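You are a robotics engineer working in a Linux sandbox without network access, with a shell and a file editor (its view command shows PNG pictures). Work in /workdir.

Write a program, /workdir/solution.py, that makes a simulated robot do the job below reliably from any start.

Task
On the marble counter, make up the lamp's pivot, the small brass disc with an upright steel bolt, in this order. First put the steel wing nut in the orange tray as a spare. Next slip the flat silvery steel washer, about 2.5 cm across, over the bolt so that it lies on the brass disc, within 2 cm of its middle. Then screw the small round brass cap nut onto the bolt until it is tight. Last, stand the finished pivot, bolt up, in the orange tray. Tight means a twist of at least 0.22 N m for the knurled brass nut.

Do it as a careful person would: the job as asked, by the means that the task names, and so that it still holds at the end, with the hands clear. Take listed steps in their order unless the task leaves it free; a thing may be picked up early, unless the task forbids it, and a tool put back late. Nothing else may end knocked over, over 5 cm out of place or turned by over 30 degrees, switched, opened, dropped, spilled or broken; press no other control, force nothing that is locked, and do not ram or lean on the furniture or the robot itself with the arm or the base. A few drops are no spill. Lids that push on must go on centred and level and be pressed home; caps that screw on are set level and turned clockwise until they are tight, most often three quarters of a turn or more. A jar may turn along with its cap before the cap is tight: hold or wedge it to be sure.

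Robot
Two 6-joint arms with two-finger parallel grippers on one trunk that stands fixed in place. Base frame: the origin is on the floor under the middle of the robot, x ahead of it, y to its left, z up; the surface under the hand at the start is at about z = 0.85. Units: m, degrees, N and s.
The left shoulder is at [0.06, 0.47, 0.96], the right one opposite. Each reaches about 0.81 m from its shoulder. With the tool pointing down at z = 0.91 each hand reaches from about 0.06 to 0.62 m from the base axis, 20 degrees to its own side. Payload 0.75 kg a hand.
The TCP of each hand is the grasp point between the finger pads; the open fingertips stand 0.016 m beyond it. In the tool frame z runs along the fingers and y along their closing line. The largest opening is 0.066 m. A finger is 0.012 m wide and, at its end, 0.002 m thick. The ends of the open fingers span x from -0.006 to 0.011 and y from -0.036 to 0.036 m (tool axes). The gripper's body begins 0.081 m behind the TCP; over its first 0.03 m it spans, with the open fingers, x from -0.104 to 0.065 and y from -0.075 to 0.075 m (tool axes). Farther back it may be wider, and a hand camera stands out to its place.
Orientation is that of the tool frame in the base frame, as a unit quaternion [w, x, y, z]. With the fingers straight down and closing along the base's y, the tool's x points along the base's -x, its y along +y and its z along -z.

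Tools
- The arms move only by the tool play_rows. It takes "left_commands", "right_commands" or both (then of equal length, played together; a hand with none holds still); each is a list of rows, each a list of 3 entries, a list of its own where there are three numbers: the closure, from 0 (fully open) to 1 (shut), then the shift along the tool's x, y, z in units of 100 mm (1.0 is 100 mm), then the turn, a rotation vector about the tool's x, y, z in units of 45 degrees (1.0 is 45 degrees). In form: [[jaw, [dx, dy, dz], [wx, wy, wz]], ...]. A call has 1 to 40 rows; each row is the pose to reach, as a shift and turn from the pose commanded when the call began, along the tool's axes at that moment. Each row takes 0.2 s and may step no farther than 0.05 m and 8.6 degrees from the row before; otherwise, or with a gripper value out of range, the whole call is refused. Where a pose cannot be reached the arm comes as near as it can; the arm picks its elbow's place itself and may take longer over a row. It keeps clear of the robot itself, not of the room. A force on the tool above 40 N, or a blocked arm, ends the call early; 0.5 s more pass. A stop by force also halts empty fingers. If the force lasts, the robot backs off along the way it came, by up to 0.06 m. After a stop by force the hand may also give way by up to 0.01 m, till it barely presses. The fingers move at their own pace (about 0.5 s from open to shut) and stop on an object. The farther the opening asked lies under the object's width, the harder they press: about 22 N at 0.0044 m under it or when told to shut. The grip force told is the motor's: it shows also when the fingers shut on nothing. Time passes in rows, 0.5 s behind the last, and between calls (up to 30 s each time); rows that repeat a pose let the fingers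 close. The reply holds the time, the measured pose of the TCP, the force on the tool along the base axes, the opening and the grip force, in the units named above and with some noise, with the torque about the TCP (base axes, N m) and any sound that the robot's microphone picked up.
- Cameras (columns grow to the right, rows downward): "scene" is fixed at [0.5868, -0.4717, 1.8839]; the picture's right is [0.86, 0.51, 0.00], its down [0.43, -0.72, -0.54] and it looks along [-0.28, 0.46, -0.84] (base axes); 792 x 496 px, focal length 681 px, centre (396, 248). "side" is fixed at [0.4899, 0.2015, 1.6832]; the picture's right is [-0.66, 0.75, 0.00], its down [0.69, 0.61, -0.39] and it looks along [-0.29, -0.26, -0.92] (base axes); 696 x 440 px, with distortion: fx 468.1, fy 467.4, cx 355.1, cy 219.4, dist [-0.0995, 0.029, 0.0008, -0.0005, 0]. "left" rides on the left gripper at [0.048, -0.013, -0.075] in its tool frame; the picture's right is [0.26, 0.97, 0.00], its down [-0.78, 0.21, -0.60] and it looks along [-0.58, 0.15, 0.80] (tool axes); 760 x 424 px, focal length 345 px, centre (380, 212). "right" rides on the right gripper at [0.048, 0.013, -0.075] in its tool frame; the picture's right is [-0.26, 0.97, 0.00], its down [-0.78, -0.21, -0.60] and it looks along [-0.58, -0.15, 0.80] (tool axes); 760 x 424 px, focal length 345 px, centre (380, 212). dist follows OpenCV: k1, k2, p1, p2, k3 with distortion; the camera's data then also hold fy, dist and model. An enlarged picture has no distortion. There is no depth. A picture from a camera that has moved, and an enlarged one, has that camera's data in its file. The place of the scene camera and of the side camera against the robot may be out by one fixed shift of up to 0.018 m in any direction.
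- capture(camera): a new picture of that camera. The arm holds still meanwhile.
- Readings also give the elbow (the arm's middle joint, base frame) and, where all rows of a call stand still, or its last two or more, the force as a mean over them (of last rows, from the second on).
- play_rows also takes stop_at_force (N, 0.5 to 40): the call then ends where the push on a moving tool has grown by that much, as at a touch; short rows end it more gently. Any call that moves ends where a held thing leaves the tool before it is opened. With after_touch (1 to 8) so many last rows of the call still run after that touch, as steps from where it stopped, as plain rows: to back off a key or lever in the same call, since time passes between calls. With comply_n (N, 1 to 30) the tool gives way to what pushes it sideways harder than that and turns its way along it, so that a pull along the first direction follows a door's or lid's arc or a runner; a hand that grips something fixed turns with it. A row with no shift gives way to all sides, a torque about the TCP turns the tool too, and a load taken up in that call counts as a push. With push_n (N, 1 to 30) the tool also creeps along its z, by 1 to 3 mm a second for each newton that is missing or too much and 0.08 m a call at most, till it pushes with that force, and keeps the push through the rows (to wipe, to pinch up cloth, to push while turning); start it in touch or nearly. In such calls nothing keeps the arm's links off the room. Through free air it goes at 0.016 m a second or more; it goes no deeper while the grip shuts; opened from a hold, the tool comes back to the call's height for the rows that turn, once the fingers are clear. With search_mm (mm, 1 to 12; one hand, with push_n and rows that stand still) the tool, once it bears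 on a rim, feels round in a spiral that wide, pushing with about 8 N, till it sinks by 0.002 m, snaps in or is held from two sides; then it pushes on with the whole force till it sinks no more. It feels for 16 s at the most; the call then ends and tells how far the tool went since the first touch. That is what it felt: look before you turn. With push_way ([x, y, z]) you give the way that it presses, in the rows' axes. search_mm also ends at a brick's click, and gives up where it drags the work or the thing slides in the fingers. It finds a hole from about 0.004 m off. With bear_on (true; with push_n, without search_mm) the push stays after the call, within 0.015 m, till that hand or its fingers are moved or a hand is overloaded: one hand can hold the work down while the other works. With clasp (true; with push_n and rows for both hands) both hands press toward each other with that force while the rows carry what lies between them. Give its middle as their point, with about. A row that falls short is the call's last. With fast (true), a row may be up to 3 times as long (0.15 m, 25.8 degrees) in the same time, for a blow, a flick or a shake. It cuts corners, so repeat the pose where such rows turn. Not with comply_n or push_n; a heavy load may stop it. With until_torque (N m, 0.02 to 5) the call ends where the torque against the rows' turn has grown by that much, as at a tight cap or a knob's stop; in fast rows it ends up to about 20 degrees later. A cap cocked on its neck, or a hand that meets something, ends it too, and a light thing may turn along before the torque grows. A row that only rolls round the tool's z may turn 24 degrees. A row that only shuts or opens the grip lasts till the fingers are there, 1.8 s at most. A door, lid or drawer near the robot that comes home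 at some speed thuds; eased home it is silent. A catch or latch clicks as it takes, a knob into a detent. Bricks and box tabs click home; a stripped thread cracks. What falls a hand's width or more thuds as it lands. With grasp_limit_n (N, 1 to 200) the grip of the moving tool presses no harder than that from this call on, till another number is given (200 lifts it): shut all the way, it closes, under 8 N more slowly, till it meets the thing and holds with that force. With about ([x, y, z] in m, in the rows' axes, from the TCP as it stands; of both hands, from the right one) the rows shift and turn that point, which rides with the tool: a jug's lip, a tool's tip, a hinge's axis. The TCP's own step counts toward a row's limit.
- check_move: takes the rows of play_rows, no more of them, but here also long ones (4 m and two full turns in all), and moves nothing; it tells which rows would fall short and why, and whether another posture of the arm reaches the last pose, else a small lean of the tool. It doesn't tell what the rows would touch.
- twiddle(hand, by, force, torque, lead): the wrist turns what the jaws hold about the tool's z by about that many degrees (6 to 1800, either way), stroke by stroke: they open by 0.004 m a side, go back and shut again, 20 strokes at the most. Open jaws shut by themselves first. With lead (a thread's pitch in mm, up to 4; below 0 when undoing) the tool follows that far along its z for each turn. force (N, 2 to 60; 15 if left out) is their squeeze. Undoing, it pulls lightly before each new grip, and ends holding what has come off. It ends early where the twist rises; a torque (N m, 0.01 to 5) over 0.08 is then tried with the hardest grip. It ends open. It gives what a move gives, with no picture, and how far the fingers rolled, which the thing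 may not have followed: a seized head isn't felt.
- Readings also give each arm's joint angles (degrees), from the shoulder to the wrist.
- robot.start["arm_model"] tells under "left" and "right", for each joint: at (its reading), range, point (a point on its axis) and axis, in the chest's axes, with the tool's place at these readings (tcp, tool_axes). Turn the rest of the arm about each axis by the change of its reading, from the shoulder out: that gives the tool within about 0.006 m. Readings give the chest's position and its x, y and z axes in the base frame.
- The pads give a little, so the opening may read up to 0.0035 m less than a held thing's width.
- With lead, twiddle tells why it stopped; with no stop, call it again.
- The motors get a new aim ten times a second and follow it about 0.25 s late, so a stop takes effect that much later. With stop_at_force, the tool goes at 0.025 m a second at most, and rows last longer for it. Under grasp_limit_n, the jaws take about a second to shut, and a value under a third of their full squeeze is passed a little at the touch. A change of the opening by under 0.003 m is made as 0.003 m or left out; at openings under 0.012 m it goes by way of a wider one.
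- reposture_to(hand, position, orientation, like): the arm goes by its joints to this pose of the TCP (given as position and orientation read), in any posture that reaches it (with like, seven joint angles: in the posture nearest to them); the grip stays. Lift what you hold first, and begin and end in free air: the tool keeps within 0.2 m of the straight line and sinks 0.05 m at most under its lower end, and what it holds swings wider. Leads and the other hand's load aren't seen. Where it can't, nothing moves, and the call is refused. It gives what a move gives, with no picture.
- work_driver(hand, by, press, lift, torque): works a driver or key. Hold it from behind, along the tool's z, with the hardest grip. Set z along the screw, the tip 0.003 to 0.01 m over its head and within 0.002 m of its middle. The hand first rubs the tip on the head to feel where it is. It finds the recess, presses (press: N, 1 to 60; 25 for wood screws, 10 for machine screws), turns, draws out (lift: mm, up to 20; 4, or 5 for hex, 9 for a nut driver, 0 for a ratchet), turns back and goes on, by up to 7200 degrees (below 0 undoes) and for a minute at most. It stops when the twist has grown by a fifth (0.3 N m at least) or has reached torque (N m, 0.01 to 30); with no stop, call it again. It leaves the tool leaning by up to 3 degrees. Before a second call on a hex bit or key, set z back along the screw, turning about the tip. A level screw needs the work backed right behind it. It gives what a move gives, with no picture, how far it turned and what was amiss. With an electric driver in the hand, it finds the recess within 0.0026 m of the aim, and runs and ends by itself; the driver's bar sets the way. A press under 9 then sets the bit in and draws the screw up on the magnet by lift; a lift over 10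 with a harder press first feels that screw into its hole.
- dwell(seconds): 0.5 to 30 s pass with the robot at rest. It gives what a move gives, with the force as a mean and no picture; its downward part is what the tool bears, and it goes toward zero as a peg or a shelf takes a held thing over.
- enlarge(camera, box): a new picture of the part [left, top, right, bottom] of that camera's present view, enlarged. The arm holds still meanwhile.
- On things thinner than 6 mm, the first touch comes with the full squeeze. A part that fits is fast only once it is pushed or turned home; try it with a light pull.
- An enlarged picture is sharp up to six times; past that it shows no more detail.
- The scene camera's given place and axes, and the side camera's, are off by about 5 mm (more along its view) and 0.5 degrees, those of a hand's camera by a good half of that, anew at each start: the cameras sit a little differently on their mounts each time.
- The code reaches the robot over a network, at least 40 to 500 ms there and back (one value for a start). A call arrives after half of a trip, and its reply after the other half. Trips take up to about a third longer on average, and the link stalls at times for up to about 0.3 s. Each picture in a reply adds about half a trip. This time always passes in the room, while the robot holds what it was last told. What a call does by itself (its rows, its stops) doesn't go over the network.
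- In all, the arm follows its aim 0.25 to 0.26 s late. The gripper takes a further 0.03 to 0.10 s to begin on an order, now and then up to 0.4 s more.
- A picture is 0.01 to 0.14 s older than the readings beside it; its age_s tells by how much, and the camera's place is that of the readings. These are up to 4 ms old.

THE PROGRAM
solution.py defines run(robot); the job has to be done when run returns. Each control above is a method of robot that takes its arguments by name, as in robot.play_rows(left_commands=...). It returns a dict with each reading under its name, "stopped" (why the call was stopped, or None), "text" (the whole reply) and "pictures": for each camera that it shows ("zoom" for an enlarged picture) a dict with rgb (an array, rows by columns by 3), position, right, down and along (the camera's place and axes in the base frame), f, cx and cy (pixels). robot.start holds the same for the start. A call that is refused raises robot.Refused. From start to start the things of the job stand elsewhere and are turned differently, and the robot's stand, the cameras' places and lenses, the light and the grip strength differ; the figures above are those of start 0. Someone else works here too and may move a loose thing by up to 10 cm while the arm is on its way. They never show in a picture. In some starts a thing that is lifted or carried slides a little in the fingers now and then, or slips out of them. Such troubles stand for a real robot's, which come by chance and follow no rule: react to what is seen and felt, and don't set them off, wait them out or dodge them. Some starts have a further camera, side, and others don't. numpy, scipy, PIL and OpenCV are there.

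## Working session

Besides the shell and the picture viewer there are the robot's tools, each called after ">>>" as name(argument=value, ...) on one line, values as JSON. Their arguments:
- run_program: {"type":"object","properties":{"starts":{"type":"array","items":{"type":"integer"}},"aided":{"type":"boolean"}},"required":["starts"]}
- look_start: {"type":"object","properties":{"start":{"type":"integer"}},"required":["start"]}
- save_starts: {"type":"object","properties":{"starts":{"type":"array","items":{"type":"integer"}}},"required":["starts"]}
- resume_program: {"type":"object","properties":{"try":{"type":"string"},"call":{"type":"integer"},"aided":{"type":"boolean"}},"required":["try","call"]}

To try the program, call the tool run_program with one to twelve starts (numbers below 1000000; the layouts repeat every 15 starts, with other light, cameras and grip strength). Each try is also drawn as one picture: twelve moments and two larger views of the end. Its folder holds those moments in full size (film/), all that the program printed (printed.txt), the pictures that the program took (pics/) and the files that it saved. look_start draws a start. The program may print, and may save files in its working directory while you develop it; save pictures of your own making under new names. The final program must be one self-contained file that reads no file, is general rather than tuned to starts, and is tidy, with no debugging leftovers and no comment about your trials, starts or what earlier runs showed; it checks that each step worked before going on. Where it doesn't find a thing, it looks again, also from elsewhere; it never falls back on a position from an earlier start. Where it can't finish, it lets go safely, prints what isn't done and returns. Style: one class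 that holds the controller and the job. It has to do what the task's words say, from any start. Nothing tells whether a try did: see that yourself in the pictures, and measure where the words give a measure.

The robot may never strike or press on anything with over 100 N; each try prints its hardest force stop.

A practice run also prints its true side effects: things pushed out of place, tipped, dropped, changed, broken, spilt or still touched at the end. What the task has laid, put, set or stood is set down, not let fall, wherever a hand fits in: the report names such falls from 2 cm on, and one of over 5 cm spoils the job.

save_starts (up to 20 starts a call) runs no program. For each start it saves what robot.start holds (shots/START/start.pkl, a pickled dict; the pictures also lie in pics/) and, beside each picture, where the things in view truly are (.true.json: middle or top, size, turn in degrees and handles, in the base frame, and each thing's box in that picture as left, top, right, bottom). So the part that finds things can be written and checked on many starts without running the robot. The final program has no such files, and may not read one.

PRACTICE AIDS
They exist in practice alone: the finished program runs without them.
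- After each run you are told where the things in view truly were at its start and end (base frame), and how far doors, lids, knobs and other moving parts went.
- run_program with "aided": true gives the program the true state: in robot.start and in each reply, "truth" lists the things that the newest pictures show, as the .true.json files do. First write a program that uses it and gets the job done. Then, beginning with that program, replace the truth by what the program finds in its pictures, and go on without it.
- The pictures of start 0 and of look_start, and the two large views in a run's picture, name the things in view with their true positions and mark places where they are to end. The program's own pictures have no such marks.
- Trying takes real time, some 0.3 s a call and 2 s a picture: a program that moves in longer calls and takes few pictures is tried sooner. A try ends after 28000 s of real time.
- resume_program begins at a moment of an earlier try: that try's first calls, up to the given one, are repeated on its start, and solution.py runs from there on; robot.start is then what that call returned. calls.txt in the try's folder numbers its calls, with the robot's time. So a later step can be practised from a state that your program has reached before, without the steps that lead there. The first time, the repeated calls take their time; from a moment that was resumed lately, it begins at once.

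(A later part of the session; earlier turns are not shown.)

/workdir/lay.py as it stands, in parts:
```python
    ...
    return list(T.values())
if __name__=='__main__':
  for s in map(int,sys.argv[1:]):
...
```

View /workdir/v/all_scene.jpg

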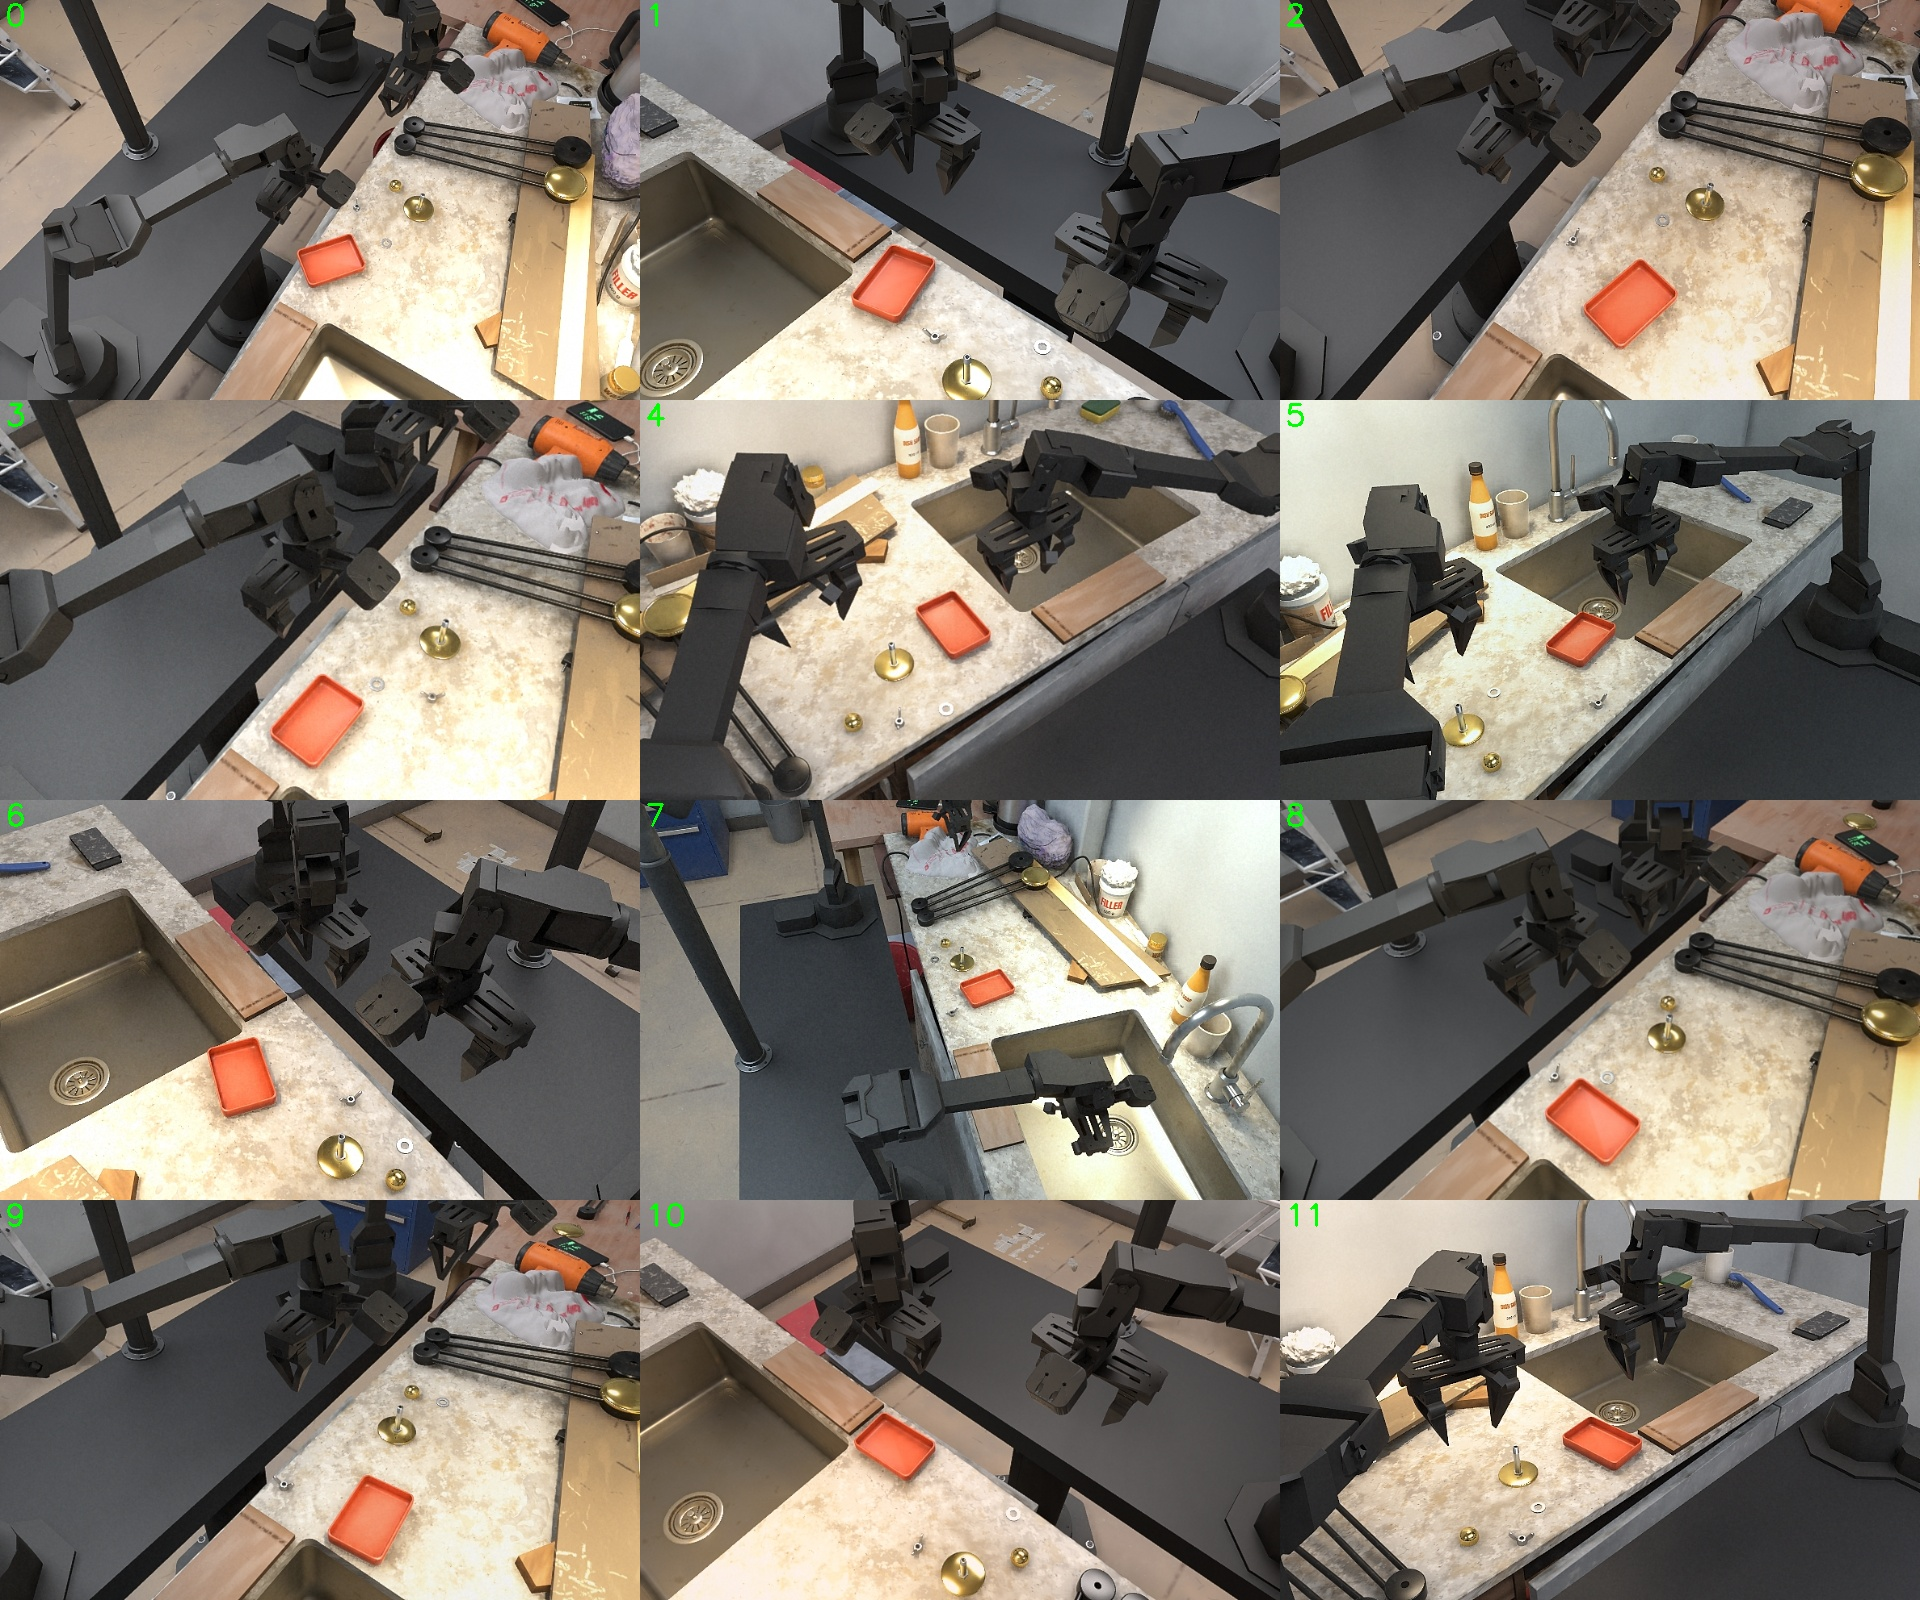

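View /workdir/v/all_left.jpg

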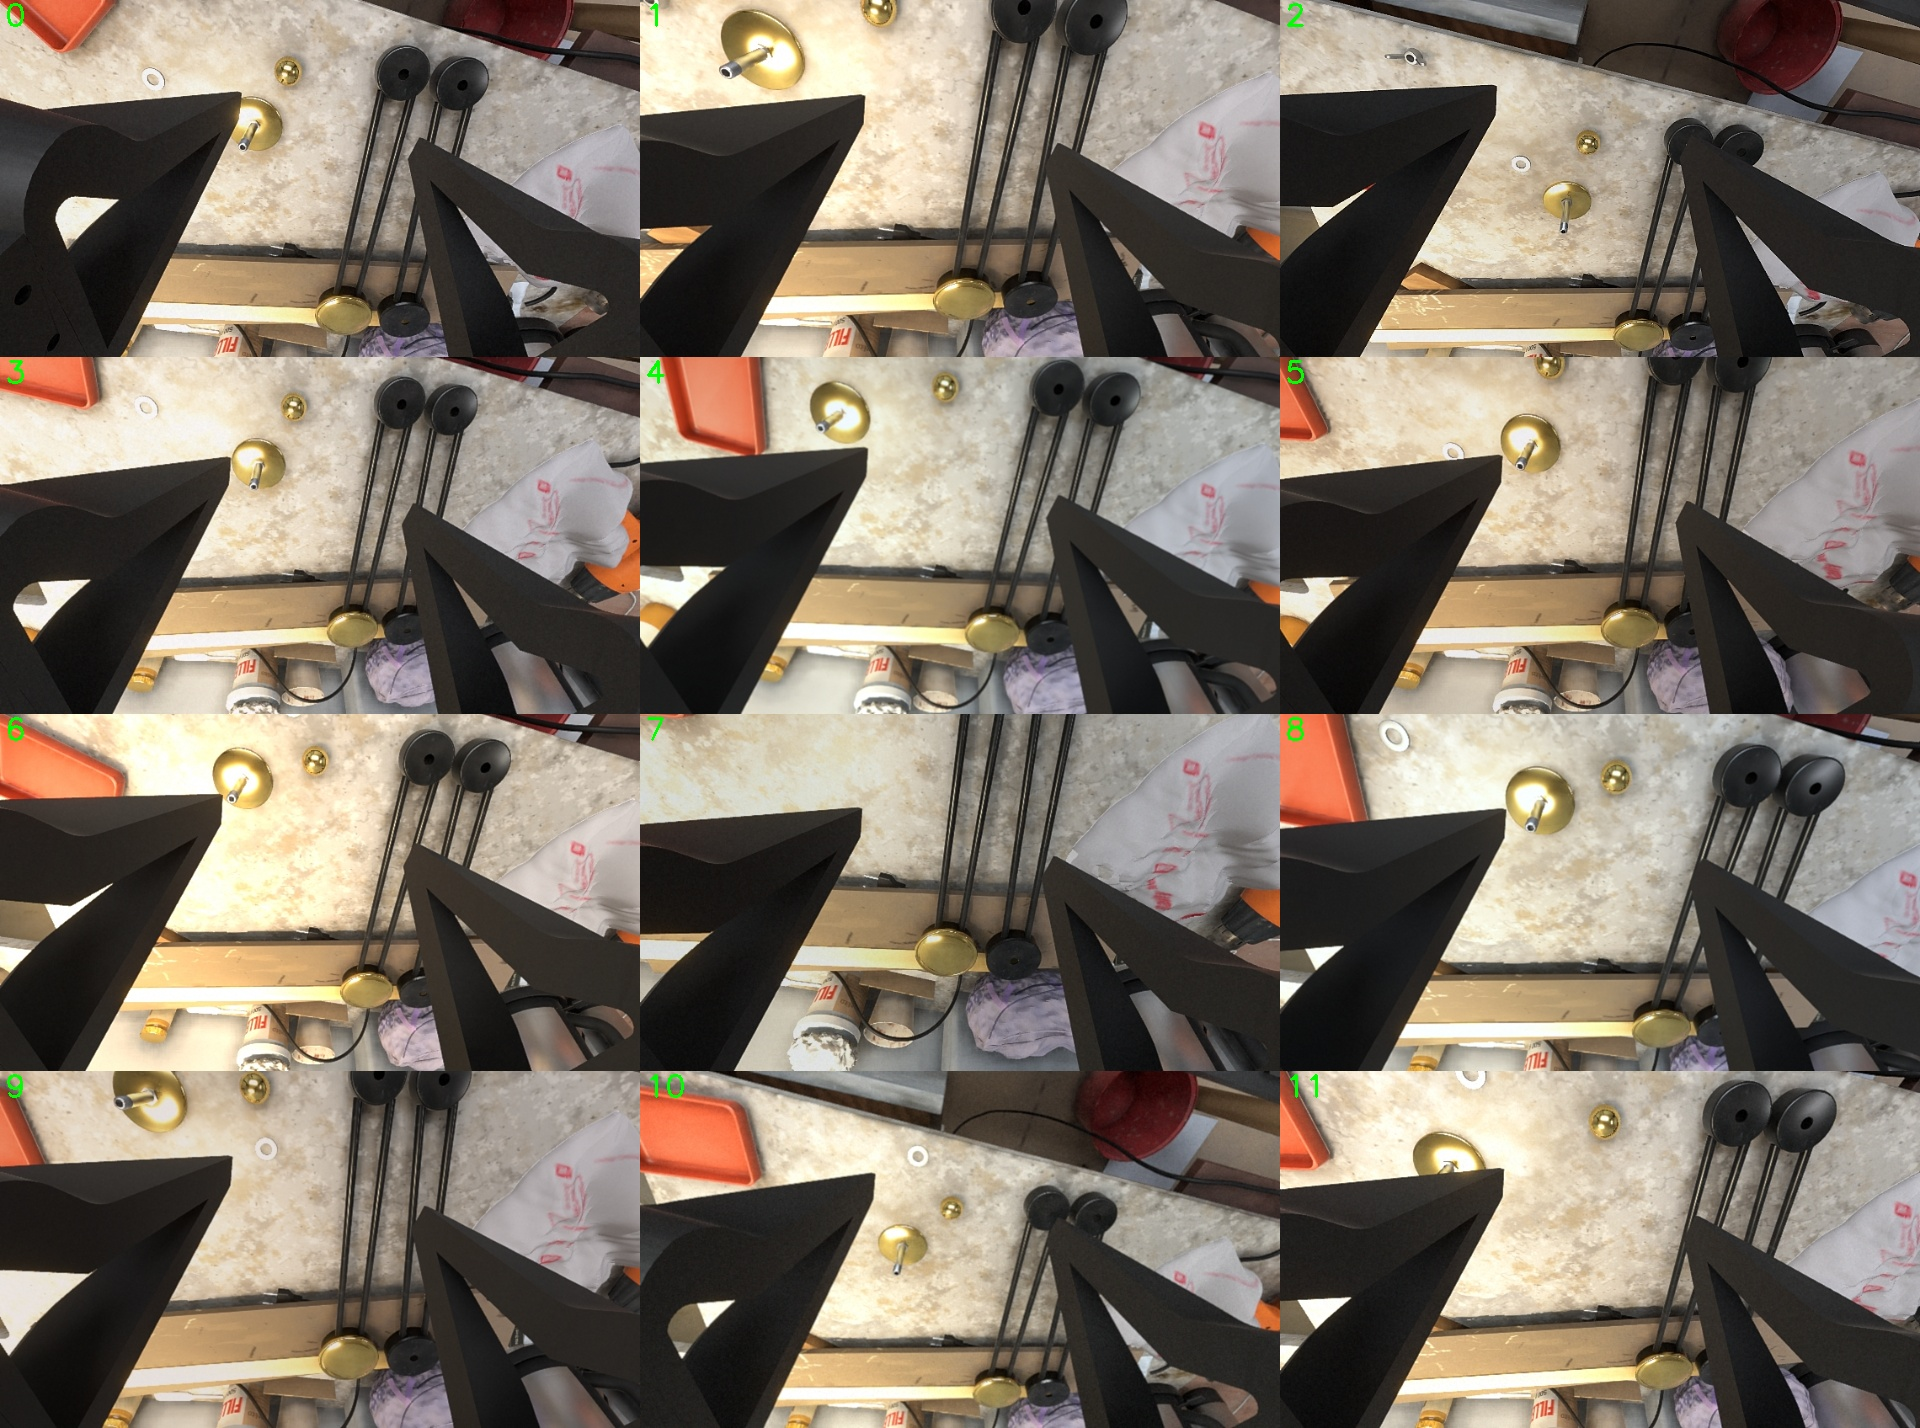

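```bash
cd /workdir; cat > solution.py <<'E'
import numpy as np, pickle, time
from scipy.spatial.transform import Rotation as Rot
LOG=[]
def q2R(q): return Rot.from_quat([q[1],q[2],q[3],q[0]]).as_matrix()
def down(yaw): return Rot.from_euler('z',yaw,degrees=True).as_matrix()@np.diag([-1.,1,-1])
class C:
    def __init__(s,r):
        s.r=r; s.last=r.start; s.jaw={'left':0,'right':0}
    def call(s,name,**k):
        o=getattr(s.r,name)(**k); LOG.append((name,k,o))
        if 'left_position' in o: s.last=o
        return o
    def pose(s,h): return np.array(s.last[h+'_position']),q2R(s.last[h+'_orientation'])
    def go(s,h,p,R,**k):
        p0,R0=s.pose(h); d=R0.T@(np.array(p)-p0); w=Rot.from_matrix(R0.T@R).as_rotvec(degrees=True)
        n=int(max(np.linalg.norm(d)/0.03,np.linalg.norm(w)/8))+1
        rows=[[s.jaw[h],list(d*10*i/n),list(w/45*i/n)] for i in range(1,n+1)]
        o=s.call('play_rows',**{h+'_commands':rows},**k)
        p1,R1=s.pose(h)
        print('go',h,np.round(p,4),'err',np.round((p1-p)*1000,1),np.round(Rot.from_matrix(R1@R.T).as_rotvec(degrees=True),2),o[h+'_wrist_force'],o['stopped'],list(o['pictures']),o['clock'])
        return o
def proj(pic,P):
    d=np.array(P)-pic['position']; z=d@pic['along']
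    return np.array([pic['cx']+pic['f']*(d@pic['right'])/z,pic['cy']+pic['f']*(d@pic['down'])/z])
def run(robot):
    c=C(robot)
    print(robot.start['truth'])
    T={t['name']:t for t in (robot.start['truth']['things'] if isinstance(robot.start['truth'],dict) else robot.start['truth']) if 'centre' in t}
    sc=robot.start['pictures']['scene']
    for n in ['brass pivot disc','knurled brass nut','washer','wing nut']:
        u=proj(sc,T[n]['centre'])
        o=c.call('enlarge',camera='scene',box=[int(u[0]-66),int(u[1]-41),int(u[0]+66),int(u[1]+41)])
    print(o['text'],{k:(v if k!='rgb' else v.shape) for k,v in o['pictures']['zoom'].items()})
    o=c.go('right',[0.3,-0.25,1.06],down(0)); print(o['text'])
    for n in ['brass pivot disc','knurled brass nut','washer','wing nut']:
        P=np.array(T[n]['centre']); P[2]=0.96
        c.go('left',P,down(0)); c.go('left',P,down(0)); c.go('left',P,down(0))
        o=c.call('capture',camera='left')
        u=proj(o['pictures']['left'],T[n]['centre'])
        o=c.call('enlarge',camera='left',box=[int(u[0]-120),max(0,int(u[1]-100)),int(u[0]+120),int(u[1]+100)])
        print(o['text'],{k:(v if k!='rgb' else v.shape) for k,v in o['pictures']['zoom'].items()})
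    for j in [0.3,0.6,0.8,1.0]:
        o=c.call('play_rows',left_commands=[[j,[0,0,0],[0,0,0]]]); print(j,o['left_width'],o['left_grip_force'],o['clock'])
        o=c.call('capture',camera='left')
    print(o['text'])
    o=c.call('check_move',left_commands=[[0,[0,-8,0],[0,0,0]]]); print(o)
    pickle.dump(LOG,open('log.pkl','wb'))
E
```

```text
(no output)
```

>>> run_program(starts=[3], aided=true)

```text
start 3: the program ran to its end; ended at 26 s after 34 calls; force stops 0; side effects: none; picture: runs/002_start3/film.png
truly, at the start (base frame, m): wing nut middle [0.447, 0.071, 0.86], turned -148.0 degrees; orange sponge dish middle [0.332, -0.063, 0.861], turned 88.0 degrees; washer middle [0.367, 0.043, 0.851], turned -88.0 degrees; brass pivot disc middle [0.408, 0.17, 0.88], turned -119.0 degrees; orange sponge dish top [0.332, -0.063, 0.853], turned 88.0 degrees; knurled brass nut middle [0.33, 0.2, 0.859], turned -90.0 degrees; plywood offcut middle [0.303, -0.302, 0.856], turned -90.0 degrees; lamp arm middle [0.483, 0.338, 0.882], turned -172.0 degrees; lamp arm middle [0.473, 0.418, 0.882], turned -166.0 degrees; crumpled clear wrapper middle [0.6, 0.083, 0.854]; two-pin lamp plug middle [0.599, 0.257, 0.857], turned -90.0 degrees; wood block middle [0.666, 0.013, 0.861], turned -90.0 degrees; brass hub cover middle [0.652, 0.362, 0.913], turned -172.0 degrees
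truly, at the end (base frame, m): wing nut middle [0.447, 0.071, 0.86], turned -148.0 degrees; orange sponge dish middle [0.332, -0.063, 0.861], turned 88.0 degrees; washer middle [0.367, 0.043, 0.851], turned -88.0 degrees; brass pivot disc middle [0.408, 0.17, 0.88], turned -119.0 degrees; orange sponge dish top [0.332, -0.063, 0.853], turned 88.0 degrees; crumpled clear wrapper middle [0.6, 0.083, 0.854]; knurled brass nut middle [0.33, 0.2, 0.859], turned -90.0 degrees; plywood offcut middle [0.303, -0.302, 0.856], turned -90.0 degrees; wood block middle [0.666, 0.013, 0.861], turned -90.0 degrees; two-pin lamp plug middle [0.599, 0.257, 0.857], turned -90.0 degrees; lamp arm middle [0.483, 0.338, 0.882], turned -172.0 degrees; long brown board middle [0.681, 0.25, 0.877], turned -75.0 degrees; pale wood strip middle [0.74, 0.185, 0.884], turned -77.0 degrees; brass hub cover middle [0.652, 0.362, 0.913], turned -172.0 degrees; lamp arm middle [0.473, 0.418, 0.882], turned -166.0 degrees; wax jar lid middle [0.87, 0.003, 0.918], turned -90.0 degrees
here)', 'left hand would fall short': 'row 1 (row 1: the arm is stretched; short by 0.779 m and 0.0 degrees; no clear posture reaches the last pose from here)', 'truth': [{'name': 'wing nut', 'centre': [0.447, 0.071, 0.86], 'size': [0.038, 0.012, 0.019], 'yaw': -148.0, 'tilt': 0, 'foot_top_z': [0.85, 0.869]}, {'name': 'orange sponge dish', 'centre': [0.332, -0.063, 0.861], 'size': [0.125, 0.085, 0.022], 'yaw': 88.0, 'tilt': 0, 'foot_top_z': [0.85, 0.872]}, {'name': 'washer', 'centre': [0.367, 0.043, 0.851], 'size': [0.024, 0.024, 0.003], 'yaw': -88.0, 'tilt': 0, 'foot_top_z': [0.85, 0.853]}, {'name': 'brass pivot disc', 'centre': [0.408, 0.17, 0.88], 'size': [0.067, 0.067, 0.06], 'yaw': -119.0, 'tilt': 0, 'foot_top_z': [0.85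, 0.91]}, {'name': 'orange sponge dish', 'top': [0.332, -0.063, 0.853], 'size': [0.112, 0.072], 'yaw': 88.0}, {'name': 'crumpled clear wrapper', 'centre': [0.6, 0.083, 0.854], 'corners': [[0.624, 0.032, 0.852], [0.608, 0.169, 0.853], [0.577, 0.152, 0.851], [0.574, 0.023, 0.852]], 'top_z': 0.863}, {'name': 'knurled brass nut', 'centre': [0.33, 0.2, 0.859], 'size': [0.028, 0.028, 0.019], 'yaw': -90.0, 'tilt': 0, 'foot_top_z': [0.85, 0.869]}, {'name': 'plywood offcut', 'centre': [0.303, -0.302, 0.856], 'size': [0.265, 0.088, 0.012], 'yaw': -90.0, 'tilt': 0, 'foot_top_z': [0.85, 0.862]}, {'name': 'wood block', 'centre': [0.666, 0.013, 0.861], 'size': [0.117, 0.109, 0.022], 'yaw': -90.0, 'tilt': 0, 'foot_top_z': [0.85, 0.871]}, {'name': 'two-pin lamp plug', 'centre': [0.599, 0.257, 0.857], 'size': [0.057, 0.035, 0.014], 'yaw': -90.0, 'tilt': 0, 'foot_top_z': [0.85, 0.863]}, {'name': 'lamp arm', 'centre': [0.483, 0.338, 0.882], 'size': [0.426, 0.08, 0.024], 'yaw': -172.0, 'tilt': 5, 'foot_top_z': [0.849, 0.914]}, {'name': 'long brown board', 'centre': [0.681, 0.25, 0.877], 'size': [0.756, 0.188, 0.011], 'yaw': -75.0, 'tilt': 0, 'foot_top_z': [0.871, 0.882]}, {'name': 'pale wood strip', 'centre': [0.74, 0.185, 0.884], 'size': [0.623, 0.044, 0.003], 'yaw': -77.0, 'tilt': 0, 'foot_top_z': [0.882, 0.885]}, {'name': 'brass hub cover', 'centre': [0.652, 0.362, 0.913], 'size': [0.088, 0.088, 0.012], 'yaw': -172.0, 'tilt': 5, 'foot_top_z': [0.901, 0.924]}, {'name': 'lamp arm', 'centre': [0.473, 0.418, 0.882], 'size': [0.426, 0.08, 0.024], 'yaw': -166.0, 'tilt': 5, 'foot_top_z': [0.849, 0.914]}, {'name': 'filler tub', 'centre': [0.844, 0.218, 0.904], 'size': [0.09, 0.088, 0.107], 'yaw': -90.0, 'tilt': 0, 'foot_top_z': [0.85, 0.957]}], 'pictures': {}}
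```

```bash
cd /workdir; ls runs/002_start3 runs/002_start3/pics; cut -c1-420 runs/002_start3/printed.txt | grep -v "^right_\|^chest\|truth" | head -90; head -12 runs/002_start3/calls.txt | cut -c1-200
```

```text
runs/002_start3:
calls.txt
film
film.png
log.pkl
pics
printed.txt
solution.py

runs/002_start3/pics:
000_left.json
000_left.png
000_right.json
000_right.png
000_scene.json
000_scene.png
000_side.json
000_side.png
001_zoom.json
001_zoom.png
002_zoom.json
002_zoom.png
003_zoom.json
003_zoom.png
004_zoom.json
004_zoom.png
010_left.json
010_left.png
011_zoom.json
011_zoom.png
016_left.json
016_left.png
017_zoom.json
017_zoom.png
021_left.json
021_left.png
022_zoom.json
022_zoom.png
027_left.json
027_left.png
028_zoom.json
028_zoom.png
030_left.json
030_left.png
032_left.json
032_left.png
035_left.json
035_left.png
037_left.json
037_left.png
[{'name': 'wing nut', 'centre': [0.447, 0.071, 0.86], 'size': [0.038, 0.012, 0.019], 'yaw': -148.0, 'tilt': 0, 'foot_top_z': [0.85, 0.869]}, {'name': 'orange sponge dish', 'centre': [0.332, -0.063, 0.861], 'size': [0.125, 0.085, 0.022], 'yaw': 88.0, 'tilt': 0, 'foot_top_z': [0.85, 0.872]}, {'name': 'washer', 'centre': [0.367, 0.043, 0.851], 'size': [0.024, 0.024, 0.003], 'yaw': -88.0, 'tilt': 0, 'foot_top_z': [0.85, 
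6.00 times; it has an f, cx and cy of its own {'position': array([ 0.5297, -0.347 ,  1.5519]), 'right': array([0.804 , 0.5947, 0.    ]), 'down': array([ 0.4618, -0.6244, -0.63  ]), 'along': array([-0.3747,  0.5065, -0.7766]), 'f': 3886.9, 'cx': -510.0, 'cy': -430.0, 'age_s': 0.019, 'rgb': (496, 792, 3)}
go right [ 0.3  -0.25  1.06] err [ 2.5  1.7 -3.1] [-0.11  0.34  0.  ] [11.3, 11.4, 7.7] None [] 3.4
clock: 3.4
left_position: [0.2916, 0.2022, 1.1254]
left_orientation: [-0.003, 0.0, 1.0, 0.004]
left_wrist_force: [-0.9, 0.4, -1.4]
left_wrist_torque: [-0.03, -0.15, 0.04]
left_width: 0.0659
left_grip_force: 0.1
left_joint angles: [49.2, 0.8, 0.0, 76.5, 0.0, 103.4, 49.1]
left_elbow: [0.102, 0.422, 1.2589]
right joints allow a turn about the tool's z of: [130.0, -210.0]
go left [0.408 0.17  0.96 ] err [-1.   2.5  1.7] [0.34 0.46 0.11] [-13.5, 9.6, -2.6] None [] 5.5
go left [0.408 0.17  0.96 ] err [ 2.8 -0.6  1.1] [-0.46 -0.34  0.23] [-3.0, 2.6, 2.3] None [] 6.4
go left [0.408 0.17  0.96 ] err [ 2.  -1.   0.3] [-0.46 -0.34  0.  ] [5.0, -3.1, 6.1] None [] 7.3
2.22 times; it has an f, cx and cy of its own {'position': array([0.3608, 0.1565, 1.034 ]), 'right': array([-0.2556,  0.9667, -0.0105]), 'down': array([0.7726, 0.2108, 0.5989]), 'along': array([ 0.5811,  0.1451, -0.8008]), 'f': 766.7, 'cx': 368.9, 'cy': 470.6, 'age_s': 0.037, 'rgb': (424, 760, 3)}
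go left [0.33 0.2  0.96] err [-0.6 -0.1 -9.3] [ 1.15  1.15 -0.11] [11.1, -10.4, 0.8] None [] 9.2
go left [0.33 0.2  0.96] err [-2.   0.  -0.7] [ 0.34  0.23 -0.11] [7.0, -7.4, -2.4] None [] 10.0
go left [0.33 0.2  0.96] err [-1.9 -0.1  0.1] [ 0.11  0.11 -0.11] [8.6, -10.3, -0.4] None [] 10.9
2.29 times; it has an f, cx and cy of its own {'position': array([0.2798, 0.187 , 1.0345]), 'right': array([-0.2549,  0.967 , -0.0023]), 'down': array([0.7756, 0.2058, 0.5968]), 'along': array([ 0.5775,  0.1504, -0.8024]), 'f': 791.6, 'cx': 380.0, 'cy': 485.9, 'age_s': 0.027, 'rgb': (424, 760, 3)}
go left [0.367 0.043 0.96 ] err [ 2.1  2.4 13.3] [-0.92 -1.15 -0.23] [-12.6, 17.7, -4.9] None [] 13.4
go left [0.367 0.043 0.96 ] err [ 0.8 -1.6  1. ] [-0.11 -0.34  0.46] [-12.7, 17.7, -4.7] None [] 14.5
go left [0.367 0.043 0.96 ] err [ 0.4 -2.3  0.2] [-0.11 -0.11  0.23] [-2.2, 3.4, 0.9] None [] 15.3
2.40 times; it has an f, cx and cy of its own {'position': array([0.3189, 0.0279, 1.034 ]), 'right': array([-0.2596,  0.9657, -0.0035]), 'down': array([0.7747, 0.2104, 0.5963]), 'along': array([ 0.5767,  0.1521, -0.8028]), 'f': 827.4, 'cx': 368.0, 'cy': 507.8, 'age_s': 0.014, 'rgb': (424, 760, 3)}
go left [0.447 0.071 0.96 ] err [-2.5  0.6 -3.4] [ 0.11  0.11 -0.34] [-18.9, 19.9, -6.3] None [] 17.3
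go left [0.447 0.071 0.96 ] err [-0.3 -0.7 -0.2] [ 0.    0.11 -0.34] [-21.7, 22.3, -7.7] None [] 18.2
go left [0.447 0.071 0.96 ] err [ 0.2 -0.4  0.1] [ 0.    0.11 -0.11] [-7.0, 6.8, -0.4] None [] 19.1
2.32 times; it has an f, cx and cy of its own {'position': array([0.3989, 0.0579, 1.0341]), 'right': array([-0.2547,  0.967 , -0.0011]), 'down': array([0.7776, 0.2055, 0.5942]), 'along': array([ 0.5748,  0.1506, -0.8043]), 'f': 800.3, 'cx': 377.7, 'cy': 491.2, 'age_s': 0.027, 'rgb': (424, 760, 3)}
0.3 0.0459 0.2 20.8
0.6 0.0259 0.1 22.2
0.8 0.0129 0.0 23.6
1.0 0.0 19.4 25.0
taken
1 0.1 s enlarge
2 0.4 s enlarge
3 0.7 s enlarge
4 1.0 s enlarge
5 3.4 s play_rows
6 5.5 s play_rows
7 6.4 s play_rows
8 7.3 s play_rows
9 7.5 s capture
10 7.8 s enlarge
11 9.2 s play_rows
12 10.0 s play_rows
```

```bash
cd /workdir; sed -n 2,26p runs/002_start3/printed.txt | cut -c1-200; cat > mont.py <<'E'
import cv2,sys,numpy as np
def mont(files,out,cols=2,w=760,labels=None):
    ims=[]
    for i,f in enumerate(files):
        im=cv2.imread(f) if isinstance(f,str) else f
        im=cv2.resize(im,(w,int(im.shape[0]*w/im.shape[1])),interpolation=cv2.INTER_AREA).copy()
        lab=labels[i] if labels else (f.split('/')[-1] if isinstance(f,str) else str(i))
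        cv2.putText(im,lab,(3,14),0,0.5,(0,160,0),2); ims.append(im)
    h=max(i.shape[0] for i in ims)
    ims=[np.pad(i,((0,h-i.shape[0]),(0,0),(0,0))) for i in ims]
    while len(ims)%cols: ims.append(ims[0]*0)
    cv2.imwrite(out,np.vstack([np.hstack(ims[i:i+cols]) for i in range(0,len(ims),cols)]))
if __name__=='__main__': mont(sys.argv[4:],sys.argv[1],int(sys.argv[2]),int(sys.argv[3]))
E
P=runs/002_start3/pics; python3 mont.py v/a.jpg 2 700 $P/00[1-4]_zoom.png $P/011_zoom.png $P/017_zoom.png $P/022_zoom.png $P/028_zoom.png;  python3 mont.py v/b.jpg 2 760 $P/010_left.png $P/021_left.png $P/030_left.png $P/032_left.png $P/035_left.png $P/037_left.png
```

```text
6.00 times; it has an f, cx and cy of its own {'position': array([ 0.5297, -0.347 ,  1.5519]), 'right': array([0.804 , 0.5947, 0.    ]), 'down': array([ 0.4618, -0.6244, -0.63  ]), 'along': array([-0.
go right [ 0.3  -0.25  1.06] err [ 2.5  1.7 -3.1] [-0.11  0.34  0.  ] [11.3, 11.4, 7.7] None [] 3.4
clock: 3.4
left_position: [0.2916, 0.2022, 1.1254]
left_orientation: [-0.003, 0.0, 1.0, 0.004]
left_wrist_force: [-0.9, 0.4, -1.4]
left_wrist_torque: [-0.03, -0.15, 0.04]
left_width: 0.0659
left_grip_force: 0.1
left_joint angles: [49.2, 0.8, 0.0, 76.5, 0.0, 103.4, 49.1]
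left_elbow: [0.102, 0.422, 1.2589]
right_position: [0.3025, -0.2483, 1.0569]
right_orientation: [-0.003, 0.0, 1.0, -0.001]
right_wrist_force: [11.3, 11.4, 7.7]
right_wrist_torque: [-0.3, 0.23, -0.03]
right_width: 0.0659
right_grip_force: 0.1
right_joint angles: [42.3, -5.6, 0.0, 97.1, 0.2, 88.8, 42.3]
right_elbow: [0.082, -0.45, 1.2639]
right joints allow a turn about the tool's z of: [130.0, -210.0]
chest position: [-0.0001, 0.0, 0.9601]
chest axes: [[1.0, 0.0, 0.0], [0.0, 1.0, 0.0], [0.0, 0.0, 1.0]]
go left [0.408 0.17  0.96 ] err [-1.   2.5  1.7] [0.34 0.46 0.11] [-13.5, 9.6, -2.6] None [] 5.5
go left [0.408 0.17  0.96 ] err [ 2.8 -0.6  1.1] [-0.46 -0.34  0.23] [-3.0, 2.6, 2.3] None [] 6.4
go left [0.408 0.17  0.96 ] err [ 2.  -1.   0.3] [-0.46 -0.34  0.  ] [5.0, -3.1, 6.1] None [] 7.3
```

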